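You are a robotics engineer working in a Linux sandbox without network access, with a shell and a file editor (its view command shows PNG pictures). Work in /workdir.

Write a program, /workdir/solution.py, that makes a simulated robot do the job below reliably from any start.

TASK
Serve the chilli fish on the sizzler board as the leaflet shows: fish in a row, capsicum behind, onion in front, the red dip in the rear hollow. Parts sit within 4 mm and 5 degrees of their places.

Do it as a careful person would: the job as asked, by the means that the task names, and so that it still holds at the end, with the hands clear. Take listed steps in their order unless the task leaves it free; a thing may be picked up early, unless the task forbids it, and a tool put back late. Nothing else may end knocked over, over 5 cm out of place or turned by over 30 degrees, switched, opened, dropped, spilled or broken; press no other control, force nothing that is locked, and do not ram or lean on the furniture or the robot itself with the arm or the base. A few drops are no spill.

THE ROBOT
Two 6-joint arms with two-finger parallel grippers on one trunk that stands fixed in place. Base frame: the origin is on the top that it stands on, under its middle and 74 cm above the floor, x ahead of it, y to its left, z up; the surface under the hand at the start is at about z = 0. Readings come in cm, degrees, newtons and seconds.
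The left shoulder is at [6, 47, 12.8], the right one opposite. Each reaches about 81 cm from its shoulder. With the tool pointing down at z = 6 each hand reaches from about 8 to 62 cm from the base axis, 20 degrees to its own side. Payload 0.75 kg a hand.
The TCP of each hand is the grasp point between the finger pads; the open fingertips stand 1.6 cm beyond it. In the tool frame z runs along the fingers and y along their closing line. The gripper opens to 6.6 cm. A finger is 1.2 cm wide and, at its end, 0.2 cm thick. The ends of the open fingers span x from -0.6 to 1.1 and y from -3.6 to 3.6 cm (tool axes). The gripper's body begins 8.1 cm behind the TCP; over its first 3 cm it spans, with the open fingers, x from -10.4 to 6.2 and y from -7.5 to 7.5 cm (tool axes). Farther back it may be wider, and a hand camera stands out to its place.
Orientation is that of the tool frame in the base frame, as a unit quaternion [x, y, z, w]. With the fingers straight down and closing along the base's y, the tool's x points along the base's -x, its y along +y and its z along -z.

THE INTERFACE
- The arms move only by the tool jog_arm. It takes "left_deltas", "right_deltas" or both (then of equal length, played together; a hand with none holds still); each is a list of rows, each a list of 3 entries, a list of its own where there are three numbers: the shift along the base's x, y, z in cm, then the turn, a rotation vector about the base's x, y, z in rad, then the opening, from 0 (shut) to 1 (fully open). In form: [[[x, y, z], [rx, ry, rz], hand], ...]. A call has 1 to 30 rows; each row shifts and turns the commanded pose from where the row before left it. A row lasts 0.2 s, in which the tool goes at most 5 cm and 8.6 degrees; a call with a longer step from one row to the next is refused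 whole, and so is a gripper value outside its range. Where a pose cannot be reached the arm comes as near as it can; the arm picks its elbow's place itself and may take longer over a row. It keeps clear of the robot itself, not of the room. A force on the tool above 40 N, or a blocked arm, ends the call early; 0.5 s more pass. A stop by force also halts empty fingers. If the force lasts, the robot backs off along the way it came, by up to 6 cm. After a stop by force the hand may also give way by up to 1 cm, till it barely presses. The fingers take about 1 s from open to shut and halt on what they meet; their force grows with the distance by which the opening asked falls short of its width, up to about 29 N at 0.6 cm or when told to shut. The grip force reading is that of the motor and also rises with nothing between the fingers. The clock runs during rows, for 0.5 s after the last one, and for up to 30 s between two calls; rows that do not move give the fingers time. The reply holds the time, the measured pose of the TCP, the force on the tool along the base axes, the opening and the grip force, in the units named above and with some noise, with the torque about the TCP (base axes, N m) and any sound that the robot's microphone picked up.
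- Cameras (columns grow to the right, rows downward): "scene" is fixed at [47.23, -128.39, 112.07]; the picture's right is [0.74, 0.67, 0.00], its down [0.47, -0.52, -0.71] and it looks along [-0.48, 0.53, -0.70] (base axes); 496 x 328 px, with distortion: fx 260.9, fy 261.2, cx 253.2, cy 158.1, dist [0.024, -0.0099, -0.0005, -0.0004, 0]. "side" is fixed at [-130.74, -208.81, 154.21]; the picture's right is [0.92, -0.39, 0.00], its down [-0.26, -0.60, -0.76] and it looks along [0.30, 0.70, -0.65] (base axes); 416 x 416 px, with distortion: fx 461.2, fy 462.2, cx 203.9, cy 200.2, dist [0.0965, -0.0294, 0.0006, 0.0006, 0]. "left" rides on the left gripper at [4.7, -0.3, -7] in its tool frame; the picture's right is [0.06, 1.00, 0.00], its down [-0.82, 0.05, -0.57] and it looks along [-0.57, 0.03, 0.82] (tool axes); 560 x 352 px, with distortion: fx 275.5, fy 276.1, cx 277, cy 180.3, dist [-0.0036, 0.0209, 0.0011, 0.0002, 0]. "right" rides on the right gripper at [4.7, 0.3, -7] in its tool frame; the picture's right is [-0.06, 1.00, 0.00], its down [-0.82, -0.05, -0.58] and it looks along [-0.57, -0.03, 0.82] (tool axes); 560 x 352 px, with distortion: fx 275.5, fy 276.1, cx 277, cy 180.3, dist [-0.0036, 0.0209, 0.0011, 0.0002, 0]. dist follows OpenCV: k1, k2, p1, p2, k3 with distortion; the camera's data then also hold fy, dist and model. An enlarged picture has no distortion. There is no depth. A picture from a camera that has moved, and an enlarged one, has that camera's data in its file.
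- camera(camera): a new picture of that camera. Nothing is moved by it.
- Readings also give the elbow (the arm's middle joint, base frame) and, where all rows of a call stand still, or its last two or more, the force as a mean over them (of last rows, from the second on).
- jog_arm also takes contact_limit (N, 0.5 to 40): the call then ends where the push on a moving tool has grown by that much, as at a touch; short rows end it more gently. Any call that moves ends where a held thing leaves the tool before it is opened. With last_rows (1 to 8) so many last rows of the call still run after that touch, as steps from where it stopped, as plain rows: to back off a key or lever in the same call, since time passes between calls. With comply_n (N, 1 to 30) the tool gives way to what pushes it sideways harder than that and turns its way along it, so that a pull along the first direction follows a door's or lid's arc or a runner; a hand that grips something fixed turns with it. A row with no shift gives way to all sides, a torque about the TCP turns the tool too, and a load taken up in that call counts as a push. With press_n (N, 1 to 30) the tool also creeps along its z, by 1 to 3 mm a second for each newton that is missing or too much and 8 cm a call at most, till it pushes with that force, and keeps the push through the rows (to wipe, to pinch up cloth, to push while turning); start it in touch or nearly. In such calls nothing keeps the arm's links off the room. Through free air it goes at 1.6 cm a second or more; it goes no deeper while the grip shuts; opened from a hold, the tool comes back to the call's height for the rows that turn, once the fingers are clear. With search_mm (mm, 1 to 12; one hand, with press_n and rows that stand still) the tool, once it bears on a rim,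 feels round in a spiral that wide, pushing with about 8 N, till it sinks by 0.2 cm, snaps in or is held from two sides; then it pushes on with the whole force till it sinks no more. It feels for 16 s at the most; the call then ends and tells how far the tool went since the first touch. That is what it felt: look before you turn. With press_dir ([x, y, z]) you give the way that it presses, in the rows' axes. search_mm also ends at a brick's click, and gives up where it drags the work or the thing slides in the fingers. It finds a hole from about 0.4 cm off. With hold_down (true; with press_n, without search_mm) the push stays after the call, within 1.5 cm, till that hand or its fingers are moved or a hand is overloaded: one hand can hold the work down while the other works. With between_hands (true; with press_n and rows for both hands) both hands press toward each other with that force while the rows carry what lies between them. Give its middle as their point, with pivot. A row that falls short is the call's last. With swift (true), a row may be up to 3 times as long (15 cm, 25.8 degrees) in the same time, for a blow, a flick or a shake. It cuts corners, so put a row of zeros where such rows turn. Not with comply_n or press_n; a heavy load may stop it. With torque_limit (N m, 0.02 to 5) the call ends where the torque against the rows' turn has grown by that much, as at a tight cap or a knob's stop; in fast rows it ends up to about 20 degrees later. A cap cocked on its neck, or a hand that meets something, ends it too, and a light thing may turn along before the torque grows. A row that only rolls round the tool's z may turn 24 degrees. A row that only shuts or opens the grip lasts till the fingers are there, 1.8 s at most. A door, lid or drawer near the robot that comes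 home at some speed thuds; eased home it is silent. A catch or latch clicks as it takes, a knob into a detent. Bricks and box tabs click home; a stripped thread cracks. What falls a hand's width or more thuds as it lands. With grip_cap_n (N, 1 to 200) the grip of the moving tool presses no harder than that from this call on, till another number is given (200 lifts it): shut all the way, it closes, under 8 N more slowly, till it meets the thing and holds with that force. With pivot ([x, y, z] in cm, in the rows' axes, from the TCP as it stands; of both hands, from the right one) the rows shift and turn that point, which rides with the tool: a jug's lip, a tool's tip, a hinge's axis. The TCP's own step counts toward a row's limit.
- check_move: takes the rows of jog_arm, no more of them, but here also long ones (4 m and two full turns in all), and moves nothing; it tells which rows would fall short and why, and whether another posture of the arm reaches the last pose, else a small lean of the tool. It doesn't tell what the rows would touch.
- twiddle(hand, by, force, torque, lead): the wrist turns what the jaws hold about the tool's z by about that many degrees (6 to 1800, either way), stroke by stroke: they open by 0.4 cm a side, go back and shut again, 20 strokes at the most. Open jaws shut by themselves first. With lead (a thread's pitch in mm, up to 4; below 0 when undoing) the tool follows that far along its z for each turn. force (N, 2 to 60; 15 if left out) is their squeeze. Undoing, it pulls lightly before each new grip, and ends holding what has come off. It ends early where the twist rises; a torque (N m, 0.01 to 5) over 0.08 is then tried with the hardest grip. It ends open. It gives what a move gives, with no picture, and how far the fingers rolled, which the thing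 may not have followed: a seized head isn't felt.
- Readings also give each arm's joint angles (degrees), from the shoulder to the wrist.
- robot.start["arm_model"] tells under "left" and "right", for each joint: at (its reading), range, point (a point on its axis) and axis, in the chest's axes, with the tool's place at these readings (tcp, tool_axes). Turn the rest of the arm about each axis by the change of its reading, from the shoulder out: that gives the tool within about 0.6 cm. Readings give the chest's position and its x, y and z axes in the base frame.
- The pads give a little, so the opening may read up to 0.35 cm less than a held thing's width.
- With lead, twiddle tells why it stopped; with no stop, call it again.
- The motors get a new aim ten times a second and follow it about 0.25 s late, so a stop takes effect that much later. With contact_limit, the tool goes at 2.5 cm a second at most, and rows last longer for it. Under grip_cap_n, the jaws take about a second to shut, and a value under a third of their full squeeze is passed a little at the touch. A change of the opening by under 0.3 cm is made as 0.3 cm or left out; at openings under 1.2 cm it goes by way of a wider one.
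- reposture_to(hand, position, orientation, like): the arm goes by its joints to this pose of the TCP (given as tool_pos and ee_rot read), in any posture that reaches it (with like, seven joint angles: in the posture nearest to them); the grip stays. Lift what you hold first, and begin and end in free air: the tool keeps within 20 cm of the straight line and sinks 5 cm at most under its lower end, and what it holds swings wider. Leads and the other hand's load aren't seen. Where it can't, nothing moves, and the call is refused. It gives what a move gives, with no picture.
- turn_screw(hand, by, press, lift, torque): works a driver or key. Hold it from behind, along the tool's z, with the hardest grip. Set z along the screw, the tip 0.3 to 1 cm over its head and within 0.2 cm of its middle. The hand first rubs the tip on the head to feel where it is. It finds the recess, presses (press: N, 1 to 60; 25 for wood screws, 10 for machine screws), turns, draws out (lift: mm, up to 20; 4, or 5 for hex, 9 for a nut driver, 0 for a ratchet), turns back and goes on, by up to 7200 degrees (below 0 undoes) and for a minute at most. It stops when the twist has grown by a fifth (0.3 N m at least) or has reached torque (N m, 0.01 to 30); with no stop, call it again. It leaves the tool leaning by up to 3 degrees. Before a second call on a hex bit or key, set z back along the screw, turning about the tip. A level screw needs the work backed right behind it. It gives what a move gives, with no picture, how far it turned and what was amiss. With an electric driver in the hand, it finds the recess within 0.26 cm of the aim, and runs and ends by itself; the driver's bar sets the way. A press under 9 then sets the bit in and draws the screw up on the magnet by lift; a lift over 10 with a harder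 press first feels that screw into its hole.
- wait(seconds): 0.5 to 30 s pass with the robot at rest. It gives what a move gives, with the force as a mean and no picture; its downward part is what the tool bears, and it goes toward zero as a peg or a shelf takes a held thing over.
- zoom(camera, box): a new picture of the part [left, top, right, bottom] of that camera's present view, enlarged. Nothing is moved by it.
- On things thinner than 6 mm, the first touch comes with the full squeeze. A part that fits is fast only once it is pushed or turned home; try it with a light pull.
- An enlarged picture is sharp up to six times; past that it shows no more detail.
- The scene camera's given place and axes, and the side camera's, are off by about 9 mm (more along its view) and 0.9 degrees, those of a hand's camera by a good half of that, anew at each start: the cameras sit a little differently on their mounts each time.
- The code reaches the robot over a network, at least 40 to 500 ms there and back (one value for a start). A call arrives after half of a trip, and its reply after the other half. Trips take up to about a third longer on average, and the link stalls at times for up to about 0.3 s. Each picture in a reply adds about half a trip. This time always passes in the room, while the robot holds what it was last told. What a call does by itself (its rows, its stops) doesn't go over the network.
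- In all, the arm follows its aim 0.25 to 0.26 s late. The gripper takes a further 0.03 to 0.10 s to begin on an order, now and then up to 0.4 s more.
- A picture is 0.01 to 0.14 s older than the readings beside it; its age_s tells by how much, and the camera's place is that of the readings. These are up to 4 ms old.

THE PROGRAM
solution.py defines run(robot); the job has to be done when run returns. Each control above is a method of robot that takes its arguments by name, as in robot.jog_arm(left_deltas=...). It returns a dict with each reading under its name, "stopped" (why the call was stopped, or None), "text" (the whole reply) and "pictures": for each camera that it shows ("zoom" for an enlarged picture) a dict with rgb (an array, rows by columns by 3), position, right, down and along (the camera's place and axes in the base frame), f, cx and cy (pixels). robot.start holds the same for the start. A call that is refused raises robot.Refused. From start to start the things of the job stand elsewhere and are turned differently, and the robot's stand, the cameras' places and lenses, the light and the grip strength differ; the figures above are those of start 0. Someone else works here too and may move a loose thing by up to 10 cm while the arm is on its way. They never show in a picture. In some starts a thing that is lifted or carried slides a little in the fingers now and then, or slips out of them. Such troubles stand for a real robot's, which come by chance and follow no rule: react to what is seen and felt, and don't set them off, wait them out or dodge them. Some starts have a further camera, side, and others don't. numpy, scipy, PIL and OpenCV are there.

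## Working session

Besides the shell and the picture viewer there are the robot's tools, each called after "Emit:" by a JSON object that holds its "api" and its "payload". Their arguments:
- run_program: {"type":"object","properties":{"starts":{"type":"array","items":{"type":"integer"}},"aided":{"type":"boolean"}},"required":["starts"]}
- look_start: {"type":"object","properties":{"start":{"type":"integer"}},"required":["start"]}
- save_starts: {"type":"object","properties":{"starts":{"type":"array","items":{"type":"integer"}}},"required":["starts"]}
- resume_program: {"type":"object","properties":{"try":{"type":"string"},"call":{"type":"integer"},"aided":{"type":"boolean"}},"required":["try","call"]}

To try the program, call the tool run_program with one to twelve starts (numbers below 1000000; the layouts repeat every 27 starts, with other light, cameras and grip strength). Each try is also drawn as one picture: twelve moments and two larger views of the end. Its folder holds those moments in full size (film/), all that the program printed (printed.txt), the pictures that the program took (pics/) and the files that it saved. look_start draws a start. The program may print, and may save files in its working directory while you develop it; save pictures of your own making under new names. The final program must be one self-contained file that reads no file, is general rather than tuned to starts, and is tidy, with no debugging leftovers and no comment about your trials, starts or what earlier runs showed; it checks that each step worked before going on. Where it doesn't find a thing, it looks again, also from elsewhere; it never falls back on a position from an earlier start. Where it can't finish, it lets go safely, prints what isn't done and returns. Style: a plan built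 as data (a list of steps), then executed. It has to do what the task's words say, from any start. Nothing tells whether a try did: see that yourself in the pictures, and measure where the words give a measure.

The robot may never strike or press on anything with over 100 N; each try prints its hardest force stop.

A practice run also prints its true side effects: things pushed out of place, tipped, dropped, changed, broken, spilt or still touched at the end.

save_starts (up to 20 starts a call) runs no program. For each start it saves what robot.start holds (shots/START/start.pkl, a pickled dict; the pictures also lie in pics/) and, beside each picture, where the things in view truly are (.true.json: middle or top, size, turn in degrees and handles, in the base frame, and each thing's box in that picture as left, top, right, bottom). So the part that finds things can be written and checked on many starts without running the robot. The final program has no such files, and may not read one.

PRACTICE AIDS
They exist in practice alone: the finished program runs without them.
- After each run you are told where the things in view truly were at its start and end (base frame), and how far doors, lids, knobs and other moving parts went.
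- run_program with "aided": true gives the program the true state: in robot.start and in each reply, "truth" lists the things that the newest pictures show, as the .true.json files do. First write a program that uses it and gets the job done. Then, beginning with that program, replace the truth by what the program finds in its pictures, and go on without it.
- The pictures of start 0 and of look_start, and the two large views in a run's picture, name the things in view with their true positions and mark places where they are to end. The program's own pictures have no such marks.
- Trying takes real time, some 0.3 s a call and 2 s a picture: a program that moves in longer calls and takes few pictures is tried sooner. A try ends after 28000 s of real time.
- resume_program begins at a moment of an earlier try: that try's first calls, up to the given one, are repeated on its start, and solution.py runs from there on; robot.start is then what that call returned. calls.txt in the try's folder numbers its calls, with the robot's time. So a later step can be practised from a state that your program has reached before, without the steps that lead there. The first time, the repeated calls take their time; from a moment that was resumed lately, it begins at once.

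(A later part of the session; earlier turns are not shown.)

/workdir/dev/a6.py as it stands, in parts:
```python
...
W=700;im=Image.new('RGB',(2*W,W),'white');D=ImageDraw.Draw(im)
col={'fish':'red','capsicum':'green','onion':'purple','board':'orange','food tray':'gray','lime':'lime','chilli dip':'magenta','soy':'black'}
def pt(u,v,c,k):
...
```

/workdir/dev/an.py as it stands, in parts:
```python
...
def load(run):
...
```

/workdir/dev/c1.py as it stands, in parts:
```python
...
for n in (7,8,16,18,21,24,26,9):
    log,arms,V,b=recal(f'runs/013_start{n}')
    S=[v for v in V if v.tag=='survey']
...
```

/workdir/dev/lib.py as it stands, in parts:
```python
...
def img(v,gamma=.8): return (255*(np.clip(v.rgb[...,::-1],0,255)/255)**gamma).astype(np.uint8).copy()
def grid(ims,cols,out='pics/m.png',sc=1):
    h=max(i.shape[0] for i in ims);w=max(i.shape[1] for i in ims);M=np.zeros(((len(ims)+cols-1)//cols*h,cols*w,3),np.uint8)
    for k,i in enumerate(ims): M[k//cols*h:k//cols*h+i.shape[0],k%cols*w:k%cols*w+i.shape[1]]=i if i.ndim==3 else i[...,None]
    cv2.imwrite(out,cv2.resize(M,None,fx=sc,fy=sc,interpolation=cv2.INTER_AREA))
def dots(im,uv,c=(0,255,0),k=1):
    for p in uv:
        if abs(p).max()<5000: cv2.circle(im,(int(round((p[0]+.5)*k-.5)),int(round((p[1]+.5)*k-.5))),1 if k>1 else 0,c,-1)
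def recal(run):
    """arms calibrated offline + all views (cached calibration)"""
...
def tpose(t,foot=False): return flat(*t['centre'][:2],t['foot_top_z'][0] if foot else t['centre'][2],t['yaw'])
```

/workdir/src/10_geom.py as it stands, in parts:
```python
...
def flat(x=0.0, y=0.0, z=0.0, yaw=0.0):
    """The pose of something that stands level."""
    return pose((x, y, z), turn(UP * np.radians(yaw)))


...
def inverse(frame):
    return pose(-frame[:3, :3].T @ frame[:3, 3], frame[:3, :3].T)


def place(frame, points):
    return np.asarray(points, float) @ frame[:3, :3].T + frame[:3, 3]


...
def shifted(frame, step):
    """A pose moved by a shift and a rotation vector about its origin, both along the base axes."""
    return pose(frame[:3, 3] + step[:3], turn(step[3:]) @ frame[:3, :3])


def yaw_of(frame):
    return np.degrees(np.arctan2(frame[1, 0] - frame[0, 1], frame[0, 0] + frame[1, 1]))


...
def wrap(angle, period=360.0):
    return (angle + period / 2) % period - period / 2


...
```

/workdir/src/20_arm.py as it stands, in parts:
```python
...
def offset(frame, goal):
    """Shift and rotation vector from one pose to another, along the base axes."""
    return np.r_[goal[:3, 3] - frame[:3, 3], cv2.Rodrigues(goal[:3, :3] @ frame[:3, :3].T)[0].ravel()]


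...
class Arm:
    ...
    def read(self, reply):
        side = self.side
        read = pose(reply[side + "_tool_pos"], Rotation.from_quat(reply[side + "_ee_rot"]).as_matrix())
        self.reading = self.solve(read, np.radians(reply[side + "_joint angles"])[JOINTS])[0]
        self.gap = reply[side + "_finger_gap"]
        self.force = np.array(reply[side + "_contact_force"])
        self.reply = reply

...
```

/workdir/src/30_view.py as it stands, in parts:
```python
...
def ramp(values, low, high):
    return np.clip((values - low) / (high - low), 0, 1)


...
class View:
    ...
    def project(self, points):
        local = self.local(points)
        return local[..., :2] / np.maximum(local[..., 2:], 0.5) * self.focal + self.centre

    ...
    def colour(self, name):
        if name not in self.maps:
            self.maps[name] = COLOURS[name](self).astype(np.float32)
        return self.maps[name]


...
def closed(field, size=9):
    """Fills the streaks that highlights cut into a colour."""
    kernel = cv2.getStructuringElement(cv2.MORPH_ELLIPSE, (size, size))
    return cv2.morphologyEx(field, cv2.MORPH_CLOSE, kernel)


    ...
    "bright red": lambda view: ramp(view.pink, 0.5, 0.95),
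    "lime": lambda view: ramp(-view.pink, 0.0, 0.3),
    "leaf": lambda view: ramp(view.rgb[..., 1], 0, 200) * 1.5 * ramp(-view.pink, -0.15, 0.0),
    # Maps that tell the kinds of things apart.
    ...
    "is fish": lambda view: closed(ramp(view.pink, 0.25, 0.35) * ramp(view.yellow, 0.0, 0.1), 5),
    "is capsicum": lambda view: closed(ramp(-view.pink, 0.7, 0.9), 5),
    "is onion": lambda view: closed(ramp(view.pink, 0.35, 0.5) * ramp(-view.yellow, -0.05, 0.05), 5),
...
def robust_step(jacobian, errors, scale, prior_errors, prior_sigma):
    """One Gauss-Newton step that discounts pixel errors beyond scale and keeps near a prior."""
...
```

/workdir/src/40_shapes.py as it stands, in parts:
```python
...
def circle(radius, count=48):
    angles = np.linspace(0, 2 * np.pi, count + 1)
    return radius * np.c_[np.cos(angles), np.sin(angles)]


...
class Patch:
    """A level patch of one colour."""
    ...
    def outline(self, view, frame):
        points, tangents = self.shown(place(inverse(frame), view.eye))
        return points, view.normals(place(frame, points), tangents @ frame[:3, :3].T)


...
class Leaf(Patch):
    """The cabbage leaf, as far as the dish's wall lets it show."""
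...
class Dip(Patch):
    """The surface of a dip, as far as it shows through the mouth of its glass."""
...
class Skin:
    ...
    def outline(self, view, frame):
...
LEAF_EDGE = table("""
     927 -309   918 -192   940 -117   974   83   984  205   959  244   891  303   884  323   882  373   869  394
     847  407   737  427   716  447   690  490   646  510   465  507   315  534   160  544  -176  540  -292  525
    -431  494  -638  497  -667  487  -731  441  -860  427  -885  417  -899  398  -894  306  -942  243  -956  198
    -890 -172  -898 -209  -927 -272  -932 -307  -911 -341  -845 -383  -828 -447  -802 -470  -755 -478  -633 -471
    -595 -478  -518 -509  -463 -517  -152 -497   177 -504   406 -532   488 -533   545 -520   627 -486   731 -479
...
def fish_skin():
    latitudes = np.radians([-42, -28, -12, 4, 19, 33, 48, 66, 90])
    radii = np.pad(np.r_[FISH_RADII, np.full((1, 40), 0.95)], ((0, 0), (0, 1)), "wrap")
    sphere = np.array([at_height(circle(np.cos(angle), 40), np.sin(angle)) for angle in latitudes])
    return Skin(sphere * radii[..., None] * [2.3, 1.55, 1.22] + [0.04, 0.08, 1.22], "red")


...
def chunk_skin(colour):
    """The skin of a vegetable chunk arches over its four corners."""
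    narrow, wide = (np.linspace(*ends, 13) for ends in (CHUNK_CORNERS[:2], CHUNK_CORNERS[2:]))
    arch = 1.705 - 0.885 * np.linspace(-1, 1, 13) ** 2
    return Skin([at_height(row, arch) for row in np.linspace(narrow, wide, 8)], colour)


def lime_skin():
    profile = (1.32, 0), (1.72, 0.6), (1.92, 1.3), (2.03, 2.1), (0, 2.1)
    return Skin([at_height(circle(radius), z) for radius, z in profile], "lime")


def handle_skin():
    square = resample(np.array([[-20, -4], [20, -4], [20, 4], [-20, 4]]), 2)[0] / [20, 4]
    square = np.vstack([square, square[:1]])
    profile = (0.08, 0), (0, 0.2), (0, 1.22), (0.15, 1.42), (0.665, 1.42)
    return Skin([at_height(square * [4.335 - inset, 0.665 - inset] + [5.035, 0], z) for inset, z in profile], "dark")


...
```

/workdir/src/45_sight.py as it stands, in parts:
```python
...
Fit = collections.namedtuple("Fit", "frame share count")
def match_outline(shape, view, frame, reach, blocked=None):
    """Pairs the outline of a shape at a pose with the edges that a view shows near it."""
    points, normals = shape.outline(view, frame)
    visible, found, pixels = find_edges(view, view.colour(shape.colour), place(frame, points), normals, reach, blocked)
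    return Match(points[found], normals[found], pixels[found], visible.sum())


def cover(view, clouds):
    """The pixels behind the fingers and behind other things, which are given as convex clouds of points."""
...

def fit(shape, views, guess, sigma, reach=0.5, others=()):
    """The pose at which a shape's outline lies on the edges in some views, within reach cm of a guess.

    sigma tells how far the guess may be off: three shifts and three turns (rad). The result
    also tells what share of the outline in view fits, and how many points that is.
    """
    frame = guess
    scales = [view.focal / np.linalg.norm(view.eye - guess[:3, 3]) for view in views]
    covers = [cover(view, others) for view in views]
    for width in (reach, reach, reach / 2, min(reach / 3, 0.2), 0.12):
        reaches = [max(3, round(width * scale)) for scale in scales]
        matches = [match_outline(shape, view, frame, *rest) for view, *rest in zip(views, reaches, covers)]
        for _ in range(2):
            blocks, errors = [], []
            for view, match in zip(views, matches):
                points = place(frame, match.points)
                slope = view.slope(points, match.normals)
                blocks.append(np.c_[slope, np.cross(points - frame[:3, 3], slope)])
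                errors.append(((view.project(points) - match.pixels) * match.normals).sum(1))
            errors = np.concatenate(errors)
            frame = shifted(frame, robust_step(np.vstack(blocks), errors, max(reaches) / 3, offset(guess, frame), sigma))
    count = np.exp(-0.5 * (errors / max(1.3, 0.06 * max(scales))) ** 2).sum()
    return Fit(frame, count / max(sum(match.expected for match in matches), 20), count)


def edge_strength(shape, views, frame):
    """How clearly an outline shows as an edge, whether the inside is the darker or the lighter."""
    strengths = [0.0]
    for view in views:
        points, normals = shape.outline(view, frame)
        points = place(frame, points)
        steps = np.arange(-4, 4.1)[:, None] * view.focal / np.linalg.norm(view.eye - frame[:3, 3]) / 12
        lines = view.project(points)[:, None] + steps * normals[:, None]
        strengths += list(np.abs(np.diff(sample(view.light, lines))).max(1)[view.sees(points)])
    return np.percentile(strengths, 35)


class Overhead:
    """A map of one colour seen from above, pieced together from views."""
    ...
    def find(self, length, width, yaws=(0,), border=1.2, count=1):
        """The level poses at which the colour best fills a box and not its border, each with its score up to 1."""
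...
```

View /workdir/pics/m.png

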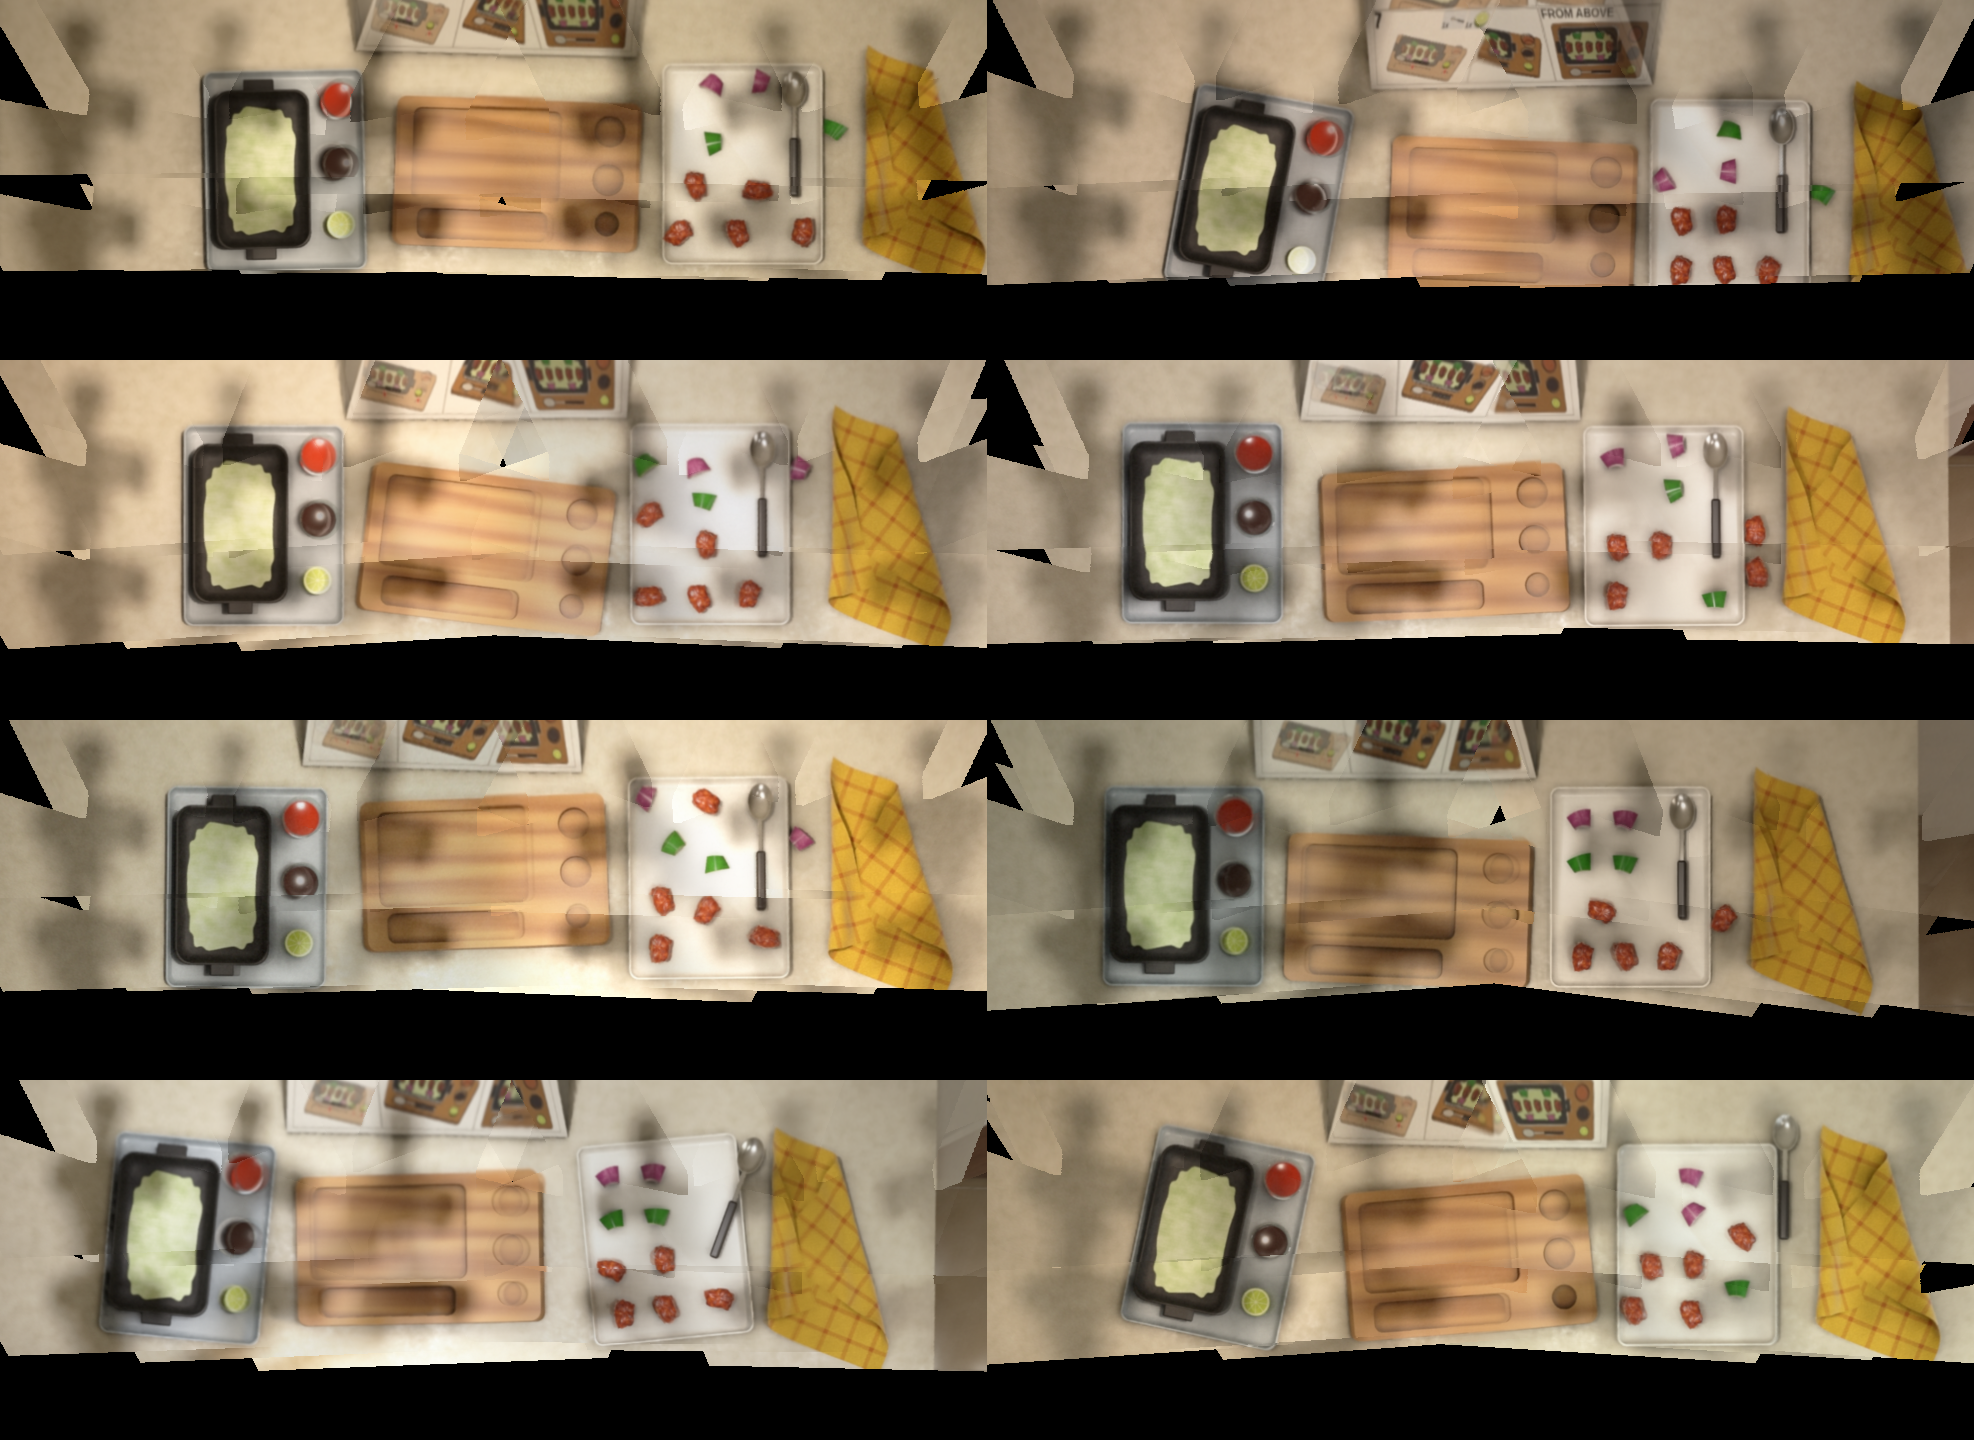

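```bash
cd /workdir; cat > dev/c2.py <<'E'
from lib import *
K={'leaf':('dish',18.8,10.2,range(-90,90,5),1,1.0,1.5),'fish':('fish',4.2,3.0,range(0,180,20),5,1.6,1.2),'capsicum':('capsicum',3.3,2.2,range(0,180,20),2,1.6,1.2),'onion':('onion',3.3,2.2,range(0,180,20),2,1.6,1.2),
'chilli':('chilli dip',4.8,4.8,(0,),1,3.1,1.2),'soy':('soy',4.8,4.8,(0,),1,3.1,1.2),'lime':('lime',3.9,3.9,(0,),1,2.3,1.2),'handle':('spoon',8.6,1.6,range(0,180,5),1,1.3,1.0),'tray':('white',24,30,range(-120,-59,3),1,1,1.5)}
for n in (7,8,16,18,21,24,26,9):
    log,arms,V,b=recal(f'runs/013_start{n}')
    S=[v for v in V if v.tag in('survey',)]
    T=[t for e in log for t in e['out'].get('truth',[])];T=list({(t['name'],tuple(t['centre'])):t for t in T}.values())
    print('START',n)
    for k,(nm,l,w,yaws,cnt,z,bd) in K.items():
        t0=time.time();F=Overhead(S,'is '+k,z).find(l,w,yaws,bd,cnt+2);TT=[t for t in T if nm in t['name']]
        s=''
        for f,sc in F:
            C=[place(tpose(t),[5.03,0,0]) if k=='handle' else np.array(t['centre']) for t in TT]
            d=[np.hypot(*(c[:2]-f[:2,3])) for c in C];i=np.argmin(d)
            s+=' %.2f:'%sc+('%.1f/%d'%(d[i],wrap(yaw_of(f)-TT[i]['yaw'],180)) if d[i]<3 else 'FALSE(%.0f,%.0f)'%tuple(f[:2,3]))
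        print('  ',k,s)
E
time python3 dev/c2.py
```

```text
START 7
   leaf  0.95:0.2/-1 0.59:FALSE(43,-60) 0.48:FALSE(27,-62)
   fish  0.93:0.3/17 0.88:0.3/-10 0.88:0.2/14 0.88:0.3/10 0.86:0.4/25 0.77:FALSE(47,26) 0.41:FALSE(34,-65)
   capsicum  0.84:0.3/16 0.81:0.3/-8 0.40:FALSE(34,-64) 0.37:FALSE(34,-68)
   onion  0.88:0.5/15 0.80:0.2/-19 0.40:FALSE(34,-64) 0.37:FALSE(34,-68)
   chilli  0.79:0.2/89 0.32:FALSE(33,-64) 0.31:FALSE(33,64)
   soy  0.84:0.5/89 0.32:FALSE(33,-64) 0.31:FALSE(33,64)
   lime  0.91:0.3/89 0.53:FALSE(52,-56) 0.45:FALSE(29,39)
   handle  0.87:0.2/0 0.71:FALSE(36,30) 0.68:FALSE(30,30)
   tray  0.53:FALSE(36,33) 0.29:0.3/0 0.17:FALSE(22,33)
START 8
   leaf  0.93:0.4/0 0.53:FALSE(38,-59) 0.42:FALSE(26,-61)
   fish  0.94:0.7/5 0.91:0.5/10 0.80:0.9/10 0.80:0.8/0 0.78:0.7/5 0.69:FALSE(32,28) 0.68:FALSE(41,26)
   capsicum  0.91:0.7/9 0.82:0.5/2 0.43:FALSE(33,-62) 0.35:FALSE(34,-65)
   onion  0.91:0.9/2 0.88:0.5/11 0.43:FALSE(33,-62) 0.35:FALSE(34,-65)
   chilli  0.83:0.4/-80 0.33:FALSE(33,-62) 0.26:FALSE(52,72)
   soy  0.83:0.4/-80 0.38:FALSE(54,-20) 0.37:FALSE(51,-20)
   lime  0.45:FALSE(46,-56) 0.44:FALSE(26,42) 0.42:FALSE(23,-68)
   handle  0.93:0.8/0 0.72:FALSE(33,32) 0.70:FALSE(54,-10)
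   tray  0.49:FALSE(33,35) 0.29:0.9/-3 0.16:FALSE(19,38)
START 16
   leaf  0.92:0.3/0 0.57:FALSE(27,-58) 0.56:FALSE(44,-54)
   fish  0.93:0.3/7 0.91:0.5/5 0.88:0.2/0 0.87:0.2/-8 0.84:0.5/0 0.75:FALSE(47,29) 0.37:FALSE(38,28)
   capsicum  0.84:0.2/0 0.76:0.7/19 0.31:FALSE(49,72) 0.28:FALSE(51,-71)
   onion  0.92:0.6/-18 0.84:0.2/-7 0.31:FALSE(49,72) 0.28:FALSE(51,-71)
   chilli  0.77:0.5/-90 0.26:FALSE(50,72) 0.20:FALSE(51,-70)
   soy  0.77:0.4/-90 0.40:FALSE(58,-14) 0.27:FALSE(28,-12)
   lime  0.93:0.6/-90 0.53:FALSE(51,-51) 0.44:FALSE(26,-50)
   handle  0.93:0.2/0 0.71:FALSE(38,34) 0.66:FALSE(45,34)
   tray  0.47:FALSE(37,36) 0.27:0.3/0 0.23:FALSE(60,-0)
START 18
   leaf  0.94:0.4/0 0.56:FALSE(43,-50) 0.56:FALSE(27,-53)
   fish  0.96:0.7/-2 0.94:0.5/5 0.93:0.6/10 0.92:0.5/-12 0.89:0.7/-10 0.73:FALSE(48,36) 0.51:FALSE(38,35)
   capsicum  0.83:0.4/6 0.70:0.5/-12 0.44:FALSE(33,68) 0.31:FALSE(47,69)
   onion  0.93:0.3/-5 0.91:0.8/-10 0.44:FALSE(33,68) 0.31:FALSE(47,69)
   chilli  0.84:0.7/-90 0.27:FALSE(48,69) 0.26:FALSE(32,67)
   soy  0.80:0.9/-90 0.44:FALSE(58,-8) 0.32:FALSE(58,3)
   lime  0.98:0.8/-90 0.50:FALSE(51,-46) 0.50:FALSE(30,50)
   handle  0.92:0.6/0 0.68:FALSE(38,41) 0.58:FALSE(39,54)
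   tray  0.56:FALSE(38,44) 0.29:0.4/0 0.21:FALSE(61,6)
START 21
   leaf  0.87:0.4/1 0.56:FALSE(46,-55) 0.54:FALSE(28,-58)
   fish  0.91:0.7/-3 0.91:0.7/9 0.90:0.6/10 0.89:1.0/-12 0.89:0.6/10 0.71:FALSE(47,31) 0.31:FALSE(38,31)
   capsicum  0.87:0.7/-17 0.77:0.7/-1 0.39:FALSE(34,65) 0.32:FALSE(50,70)
   onion  0.94:0.7/-5 0.89:0.5/-13 0.39:FALSE(34,65) 0.32:FALSE(50,70)
   chilli  0.74:0.2/-89 0.26:FALSE(51,71) 0.25:FALSE(34,64)
   soy  0.77:0.5/-89 0.27:FALSE(59,-7) 0.26:FALSE(51,71)
   lime  0.98:0.5/-89 0.51:FALSE(52,-51) 0.44:FALSE(24,-64)
   handle  0.91:0.7/0 0.78:FALSE(37,36) 0.66:FALSE(32,36)
   tray  0.52:FALSE(37,39) 0.32:0.5/0 0.24:FALSE(12,2)
START 24
   leaf  0.74:0.3/0 0.59:FALSE(26,-48) 0.56:FALSE(43,-44)
   fish  0.92:0.6/-4 0.91:0.6/10 0.89:0.6/0 0.89:0.8/5 0.89:0.7/-4 0.74:FALSE(48,39) 0.38:FALSE(31,-68)
   capsicum  0.95:0.6/-5 0.90:0.6/0 0.42:FALSE(31,-67) 0.35:FALSE(31,-70)
   onion  0.96:0.7/-25 0.94:0.7/0 0.42:FALSE(31,-67) 0.35:FALSE(31,-70)
   chilli  0.82:0.5/-90 0.31:FALSE(31,-66) 0.26:FALSE(50,72)
   soy  0.70:0.7/-90 0.31:FALSE(31,-66) 0.26:FALSE(50,72)
   lime  0.72:0.6/-90 0.49:FALSE(51,-41) 0.46:FALSE(26,-40)
   handle  0.85:0.6/0 0.72:FALSE(58,-6) 0.67:FALSE(37,44)
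   tray  0.62:FALSE(37,46) 0.27:0.8/0 0.22:FALSE(49,46)
START 26
   leaf  0.94:0.9/-1 0.56:FALSE(26,-48) 0.56:FALSE(43,-46)
   fish  0.93:0.9/-1 0.92:0.7/4 0.89:0.8/-1 0.88:0.8/6 0.87:0.8/-3 0.72:FALSE(48,40) 0.38:FALSE(38,40)
   capsicum  0.94:0.9/-11 0.89:0.8/14 0.31:FALSE(53,70) 0.25:FALSE(20,-28)
   onion  0.96:1.1/-6 0.92:0.8/-11 0.31:FALSE(53,70) 0.25:FALSE(20,-28)
   chilli  0.79:1.2/-86 0.26:FALSE(54,71) 0.19:FALSE(19,-29)
   soy  0.83:0.7/-86 0.40:FALSE(29,8) 0.26:FALSE(54,71)
   lime  0.93:0.6/-86 0.50:FALSE(51,-42) 0.46:FALSE(31,54)
   handle  0.80:1.1/-1 0.74:FALSE(36,45) 0.72:FALSE(58,-9)
   tray  0.59:FALSE(38,48) 0.32:FALSE(37,-18) 0.25:FALSE(10,6)
START 9
   leaf  0.94:0.6/1 0.50:FALSE(44,-54) 0.48:FALSE(27,-58)
   fish  0.88:0.5/5 0.88:0.3/-10 0.88:0.4/3 0.87:0.4/5 0.84:0.6/5 0.71:FALSE(47,32) 0.49:FALSE(38,33)
   capsicum  0.87:0.4/-9 0.84:0.3/-25 0.31:FALSE(32,-65) 0.29:FALSE(52,74)
   onion  0.92:0.3/0 0.86:0.5/6 0.31:FALSE(32,-65) 0.29:FALSE(52,74)
   chilli  0.80:0.4/-79 0.36:FALSE(32,-66) 0.27:FALSE(32,-69)
   soy  0.81:0.4/-79 0.36:FALSE(32,-66) 0.27:FALSE(32,-69)
   lime  0.99:0.4/-79 0.55:FALSE(52,-51) 0.47:FALSE(32,49)
   handle  0.89:0.3/1 0.67:FALSE(38,39) 0.63:FALSE(45,37)
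   tray  0.60:FALSE(38,42) 0.29:0.4/0 0.18:FALSE(24,44)
real	0m32.185s
user	0m31.033s
sys	0m0.797s
```

```bash
cd /workdir; cat > dev/c3.py <<'E'
from lib import *
SH={'fish':fish_skin(),'capsicum':chunk_skin('green'),'onion':chunk_skin('purple'),'chilli dip':Dip(2.62,'bright red'),'soy':Dip(2.79,'dark'),'lime':lime_skin(),'spoon':handle_skin(),'dish':Leaf(LEAF_EDGE,.45,'leaf')}
rng=np.random.default_rng(0);R=collections.defaultdict(list)
for n in (7,8,16,18,21,24,26,9):
    log,arms,V,b=recal(f'runs/013_start{n}')
    for v in V:
        if not v.tag.startswith('near'): continue
        t=json.loads(v.tag[5:]);k=[k for k in SH if k in t['name']][0];F=tpose(t,True)
        G=shifted(F,np.r_[rng.normal(size=2)*.2,0,0,0,rng.normal()*.05])
        out=[]
        for d in((0,180) if k in('fish','capsicum','onion','dish') else(0,)):
            g=G@flat(yaw=d);sy=.3 if k not in('chilli dip','soy','lime') else .01
            f=fit(SH[k],[v],g,[1,1,.3,.01,.01,sy],1.0);f=fit(SH[k],[v],f.frame,[1,1,.3,.01,.01,sy],.4);out.append(f)
        f=out[0];e=offset(F,f.frame)
        R[k].append([n,*e[:3],np.degrees(e[5]),f.share,f.count,out[-1].share,yaw_of(b)-[tt['yaw'] for tt in v.e['out']['truth']+log[0]['out']['truth'] if 'board' in tt['name']][0]])
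for k,r in R.items():
    r=np.array(r);print(k,len(r),'mean',r.mean(0)[1:],'sd',r.std(0)[1:5],'minshare',r[:,5].min(),'minmargin',(r[:,5]-r[:,7]).min())
    bad=r[(r[:,5]<.75)|(np.abs(r[:,4])>2.5)]
    if len(bad): print(bad)
E
time python3 dev/c3.py; python3 - <<'E'
import pickle,numpy as np
np.set_printoptions(precision=2,suppress=True,linewidth=170)
s=pickle.load(open('/workdir/shots/0/start.pkl','rb'))
for k,v in s['arm_model']['left'].items(): print(k,np.array(v).tolist())
print(np.array([pickle.load(open(f'/workdir/shots/{n}/start.pkl','rb'))['chest position'] for n in range(27)]).std(0))
E
```

```text
fish 40 mean [-0.162  0.046 -0.421  0.586  0.856 50.624  0.401 -0.011] sd [0.421 0.296 0.101 0.958] minshare 0.767886765654745 minmargin 0.3853236397095278
[[21.     0.715  0.388 -0.515  2.996  0.768 44.537  0.383  0.179]]
capsicum 15 mean [-0.113  0.008 -0.517  0.436  0.906 34.414  0.377  0.001] sd [0.434 0.348 0.167 0.483] minshare 0.8359586239575668 minmargin 0.4306347728138312
onion 16 mean [-0.207 -0.001 -0.146  0.517  0.943 35.836  0.378 -0.011] sd [0.385 0.366 0.114 0.552] minshare 0.8617699755646869 minmargin 0.4437101704971055
spoon 8 mean [-0.046 -0.086  0.237  0.374  0.654 31.35   0.654 -0.011] sd [0.408 0.282 0.163 0.593] minshare 0.4252336141353649 minmargin 0.0
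[[ 7.    -0.034  0.041  0.192  1.373  0.69  30.38   0.69  -0.094]
 [ 8.    -0.509 -0.187  0.439  0.661  0.639 28.745  0.639  0.022]
 [24.    -0.283 -0.355  0.447  0.543  0.605 27.816  0.605  0.157]
 [26.    -0.158  0.553  0.091 -0.727  0.425 19.986  0.425 -0.866]
 [ 9.     0.111 -0.168 -0.053  0.273  0.55  23.653  0.55  -0.182]]
dish 8 mean [ -0.034  -0.115  -0.051  -0.252   0.99  103.251   0.343  -0.011] sd [0.422 0.262 0.1   0.622] minshare 0.9880331823975352 minmargin 0.632669108955418
chilli dip 8 mean [-0.01  -0.212 -0.117  0.897  0.784 39.496  0.784 -0.011] sd [0.403 0.221 0.096 1.868] minshare 0.7012581682824937 minmargin 0.0
[[ 8.    -0.192 -0.052 -0.156  2.672  0.887 44.374  0.887  0.022]
 [16.    -0.229 -0.192 -0.136  3.332  0.784 39.204  0.784  0.182]
 [26.     0.76  -0.752 -0.066 -2.862  0.701 35.063  0.701 -0.866]]
soy 8 mean [-0.081 -0.157  0.07   0.44   0.818 41.737  0.818 -0.011] sd [0.357 0.209 0.127 2.346] minshare 0.6121814327295173 minmargin 0.0
[[18.    -0.599 -0.175  0.169  5.204  0.762 38.873  0.762  0.516]
 [24.    -0.429 -0.125 -0.043 -0.952  0.612 31.221  0.612  0.157]
 [26.     0.499 -0.648  0.327 -3.362  0.71  36.227  0.71  -0.866]]
lime 8 mean [ 0.023 -0.004 -0.321  0.322  0.742 38.062  0.742 -0.011] sd [0.364 0.196 0.508 3.051] minshare 0.5980109263214702 minmargin 0.0
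[[ 7.     0.18  -0.104 -0.741  4.338  0.654 34.005  0.654 -0.094]
 [ 8.    -0.135  0.146 -0.688 -3.128  0.598 29.901  0.598  0.022]
 [16.     0.03  -0.196 -0.901 -2.202  0.652 33.917  0.652  0.182]
 [18.    -0.354 -0.082 -0.653 -4.267  0.634 31.693  0.634  0.516]
 [21.     0.213  0.257  0.387  3.945  0.919 47.805  0.919  0.179]
 [26.     0.716 -0.331 -0.554  2.165  0.672 34.926  0.672 -0.866]]
at [51.36, 14.17, 0.0, 73.93, 0.0, 92.62, 51.26]
range [[-175.0, 175.0], [-104.0, 70.0], [0.0, 0.0], [2.0, 178.0], [-175.0, 175.0], [-105.0, 126.0], [-175.0, 175.0]]
point [[6.0, 47.0, -4.8], [6.0, 47.0, 0.0], [6.0, 47.0, 0.0], [14.19, 36.75, 27.63], [26.67, 21.14, 28.29], [32.91, 13.34, 28.63], [32.83, 13.44, 18.15]]
axis [[0.0, 0.0, -1.0], [0.7811, 0.6245, 0.0], [0.0, 0.0, 0.0], [0.7811, 0.6245, 0.0], [-0.6241, 0.7806, -0.0331], [0.7811, 0.6245, -0.0001], [0.0079, -0.0098, 0.9999]]
slides [False, False, False, False, False, False, False]
tcp [32.76, 13.53, 8.65]
tool_axes [[-1.0, 0.0009, 0.0071], [0.001, 1.0, 0.0098], [-0.0071, 0.0098, -0.9999]]
[0.01 0.01 0.01]
real	0m10.867s
user	0m9.695s
sys	0m1.038s
```

```bash
cd /workdir; cat > dev/c4.py <<'E'
from lib import *
SH={'fish':fish_skin(),'capsicum':chunk_skin('green'),'onion':chunk_skin('purple'),'chilli dip':Dip(2.62,'bright red'),'soy':Dip(2.79,'dark'),'lime':lime_skin(),'spoon':handle_skin(),'dish':Leaf(LEAF_EDGE,.45,'leaf')}
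def crop(v,sh,f,r=60,k=2,col=None):
    m=match_outline(sh,v,f,4);P,N=sh.outline(v,f);c=v.project(place(f,P)).mean(0).astype(int)
    im=img(v) if col is None else cv2.cvtColor(np.uint8(np.clip(v.colour(col),0,1)*255),cv2.COLOR_GRAY2BGR)
    im=cv2.resize(im,None,fx=k,fy=k,interpolation=cv2.INTER_CUBIC);dots(im,v.project(place(f,P)),(255,0,0),k);dots(im,m.pixels,(0,0,255),k)
    return cv2.getRectSubPix(im,(2*r*k,2*r*k),(float(c[0]*k),float(c[1]*k)))
if __name__=='__main__':
  rows={'lime':[],'lime2':[],'soy':[],'chilli dip':[],'spoon':[]}
  for n in (7,8,16,18,21,24,26,9):
    log,arms,V,b=recal(f'runs/013_start{n}')
    for v in V:
        if not v.tag.startswith('near'): continue
        t=json.loads(v.tag[5:]);k=[k for k in SH if k in t['name']][0];F=tpose(t,True)
        if k not in rows: continue
        f=fit(SH[k],[v],F,[1,1,.03,.01,.01,.1],1.0);f=fit(SH[k],[v],f.frame,[1,1,.03,.01,.01,.1],.4)
        rows[k].append(crop(v,SH[k],f.frame))
        if k=='lime': rows['lime2'].append(crop(v,SH[k],f.frame,col='lime'))
  grid(sum(rows.values(),[]),8)
E
time python3 dev/c4.py
```

```text
real	0m6.888s
user	0m6.519s
sys	0m0.774s
```

View /workdir/pics/m.png

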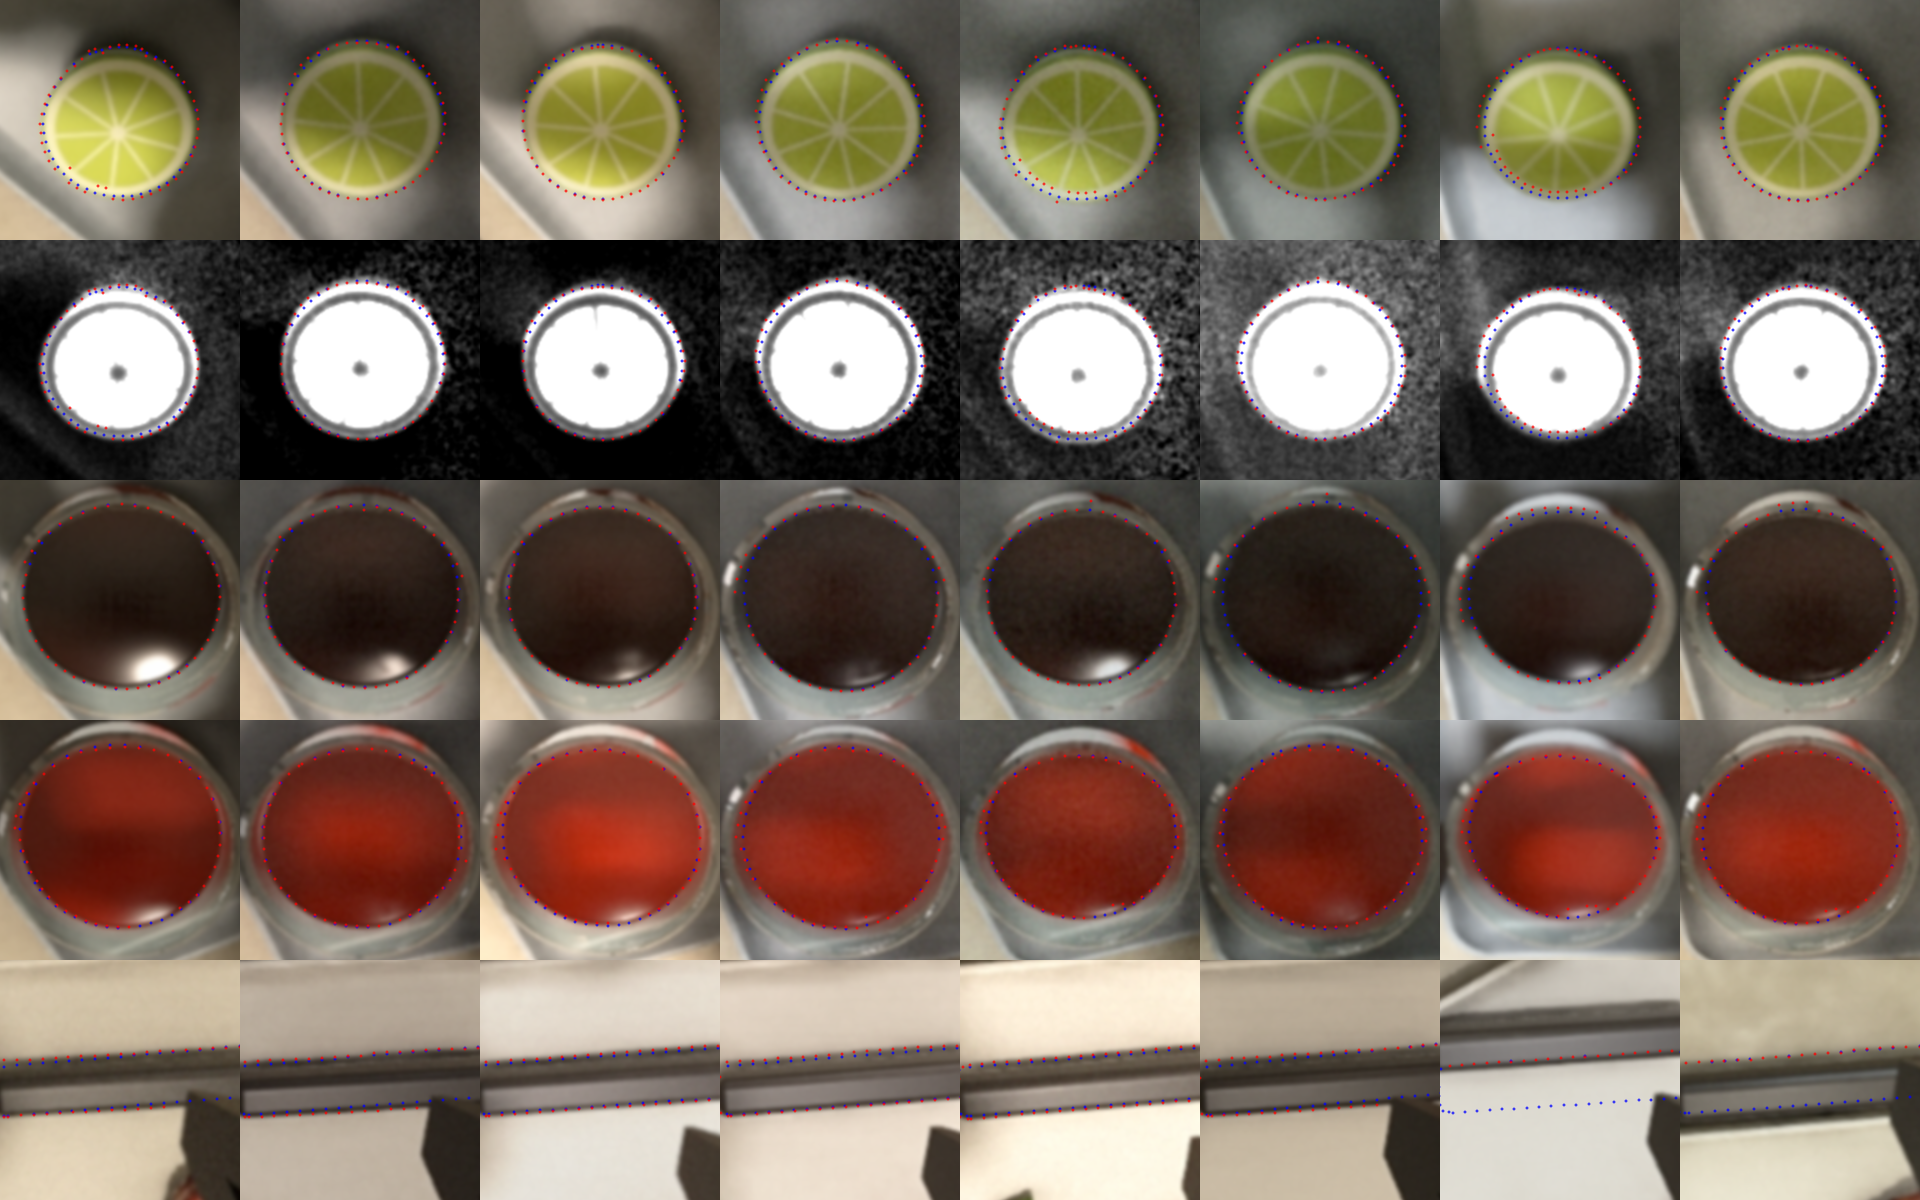

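```bash
cd /workdir; python3 - <<'E'
import re
s=open('src/45_sight.py').read()
a=s.index('def fit(');b=s.index('def edge_strength')
s=s[:a]+'''def fit(shape, views, guess, sigma, reach=0.5, others=()):
    """The pose at which a shape's outline lies on the edges in some views, within reach cm of a guess.

    sigma tells how far the guess may be off: three shifts and three turns (rad). The result
    also tells what share of the outline in view fits, and how many points that is.
    """
    frame, usual = guess, FRINGES.get(shape.colour, 0.0)
    fringe = usual
    scales = [view.focal / np.linalg.norm(view.eye - guess[:3, 3]) for view in views]
    covers = [cover(view, others) for view in views]
    for width in (reach, reach, reach / 2, min(reach / 3, 0.2), 0.12):
        reaches = [max(3, round(width * scale)) for scale in scales]
        matches = [match_outline(shape, view, frame, *rest) for view, *rest in zip(views, reaches, covers)]
        for _ in range(2):
            blocks, errors = [], []
            for view, match in zip(views, matches):
                points = place(frame, match.points)
                slope = view.slope(points, match.normals)
                blocks.append(np.c_[slope, np.cross(points - frame[:3, 3], slope), np.ones(len(points))])
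                errors.append(((view.project(points) - match.pixels) * match.normals).sum(1) + fringe)
            errors = np.concatenate(errors)
            step = robust_step(np.vstack(blocks), errors, max(reaches) / 3,
                               np.r_[offset(guess, frame), fringe - usual], np.r_[sigma, FS])
            frame, fringe = shifted(frame, step[:6]), fringe + step[6]
    count = np.exp(-0.5 * (errors / max(1.3, 0.06 * max(scales))) ** 2).sum()
    fit.fringe = fringe #DBG
    return Fit(frame, count / max(sum(match.expected for match in matches), 20), count)


FS = 0.5
FRINGES = {}


'''+s[b:]
open('src/45_sight.py','w').write(s)
s=open('src/30_view.py').read()
s=s.replace('''    "lime": lambda view: ramp(-view.pink, 0.0, 0.3),
''','''    "flesh": lambda view: closed(view.yellow, 7) * 2,
    "pith": lambda view: view.light * 2,
''')
open('src/30_view.py','w').write(s)
E
cat > dev/c3.py <<'E'
from lib import *
import lib
lib.FS=5
SH={'fish':fish_skin(),'capsicum':chunk_skin('green'),'onion':chunk_skin('purple'),'chilli dip':Dip(2.62,'bright red'),'soy':Dip(2.79,'dark'),'lime':Patch(circle(1.68),2.1,'flesh',.25),'lime ':Patch(circle(1.9),2.1,'pith',.25),'spoon':handle_skin(),'dish':Leaf(LEAF_EDGE,.45,'leaf')}
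rng=np.random.default_rng(0);R=collections.defaultdict(list)
for n in (7,8,16,18,21,24,26,9):
    log,arms,V,b=recal(f'runs/013_start{n}')
    tb=[tt for tt in log[0]['out']['truth'] if 'board' in tt['name']][0];W=flat(*b[:2,3],0,yaw_of(b))@inverse(tpose(tb,True))
    for v in V:
        if not v.tag.startswith('near'): continue
        t=json.loads(v.tag[5:])
        for k in [k for k in SH if k in t['name']+' ']:
            F=W@tpose(t,True)
            sy=.3 if k not in('chilli dip','soy','lime','lime ') else .01
            f=fit(SH[k],[v],F,[1,1,.01,.01,.01,sy],.6);f=fit(SH[k],[v],f.frame,[1,1,.01,.01,.01,sy],.4)
            e=offset(F,f.frame)
            R[k].append([n,*e[:2],fit.fringe,np.degrees(e[5]),f.share,f.count])
for k,r in R.items():
    r=np.array(r);print(k,len(r),'mean',r.mean(0)[1:],'sd',r.std(0)[1:5],'minshare',r[:,5].min())
    if len(r)<9: print('   ',r[:,3],r[:,5])
E
time python3 dev/c3.py
```

```text
fish 40 mean [-0.106 -0.007 -1.03   0.45   0.856 50.426] sd [0.151 0.06  0.241 0.898] minshare 0.7755451993075958
capsicum 15 mean [-0.116 -0.021 -0.955  0.365  0.889 33.794] sd [0.153 0.082 0.336 0.403] minshare 0.7996904391625632
onion 16 mean [-0.07   0.022 -0.267  0.511  0.942 35.797] sd [0.133 0.074 0.209 0.47 ] minshare 0.8608412094947155
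spoon 8 mean [ 0.061 -0.084  1.484  0.017  0.929 44.174] sd [0.181 0.176 0.4   0.446] minshare 0.9094104365615856
    [1.353 1.692 1.057 1.036 1.109 1.8   1.576 2.251] [0.942 0.921 0.945 0.932 0.95  0.909 0.918 0.917]
dish 8 mean [  0.132  -0.067  -0.123  -0.243   0.991 103.31 ] sd [0.205 0.07  0.238 0.407] minshare 0.9868827686321497
    [-0.145 -0.218 -0.06   0.019  0.039 -0.621  0.239 -0.239] [1.002 0.988 0.991 0.99  0.99  0.987 0.991 0.99 ]
chilli dip 8 mean [ 0.129 -0.147 -0.446  0.002  0.775 39.046] sd [0.12  0.139 0.343 0.007] minshare 0.7093015128973522
    [-0.759 -0.605 -0.609  0.104 -0.36  -1.006 -0.249 -0.086] [0.788 0.864 0.753 0.761 0.76  0.772 0.709 0.791]
soy 8 mean [ 0.127 -0.119  0.234 -0.006  0.83  42.308] sd [0.132 0.112 0.465 0.009] minshare 0.6406272463146343
    [ 0.09  -0.15  -0.273  0.584  0.407 -0.237  1.198  0.256] [0.93  0.859 0.924 0.787 0.929 0.641 0.721 0.846]
lime 8 mean [ 0.134 -0.047 -1.004  0.     0.966 40.589] sd [0.147 0.121 0.208 0.   ] minshare 0.9485404866234705
    [-0.837 -1.107 -1.029 -0.714 -0.864 -1.419 -1.153 -0.91 ] [0.975 0.973 0.975 0.968 0.97  0.949 0.959 0.963]
lime  8 mean [ 0.092  0.016  1.576 -0.     0.841 40.372] sd [0.124 0.117 0.284 0.001] minshare 0.5856057666313855
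    [1.412 1.447 1.303 1.885 1.465 1.404 2.196 1.499] [0.978 0.801 0.887 0.851 0.936 0.765 0.586 0.925]
real	0m9.031s
user	0m8.183s
sys	0m0.803s
```

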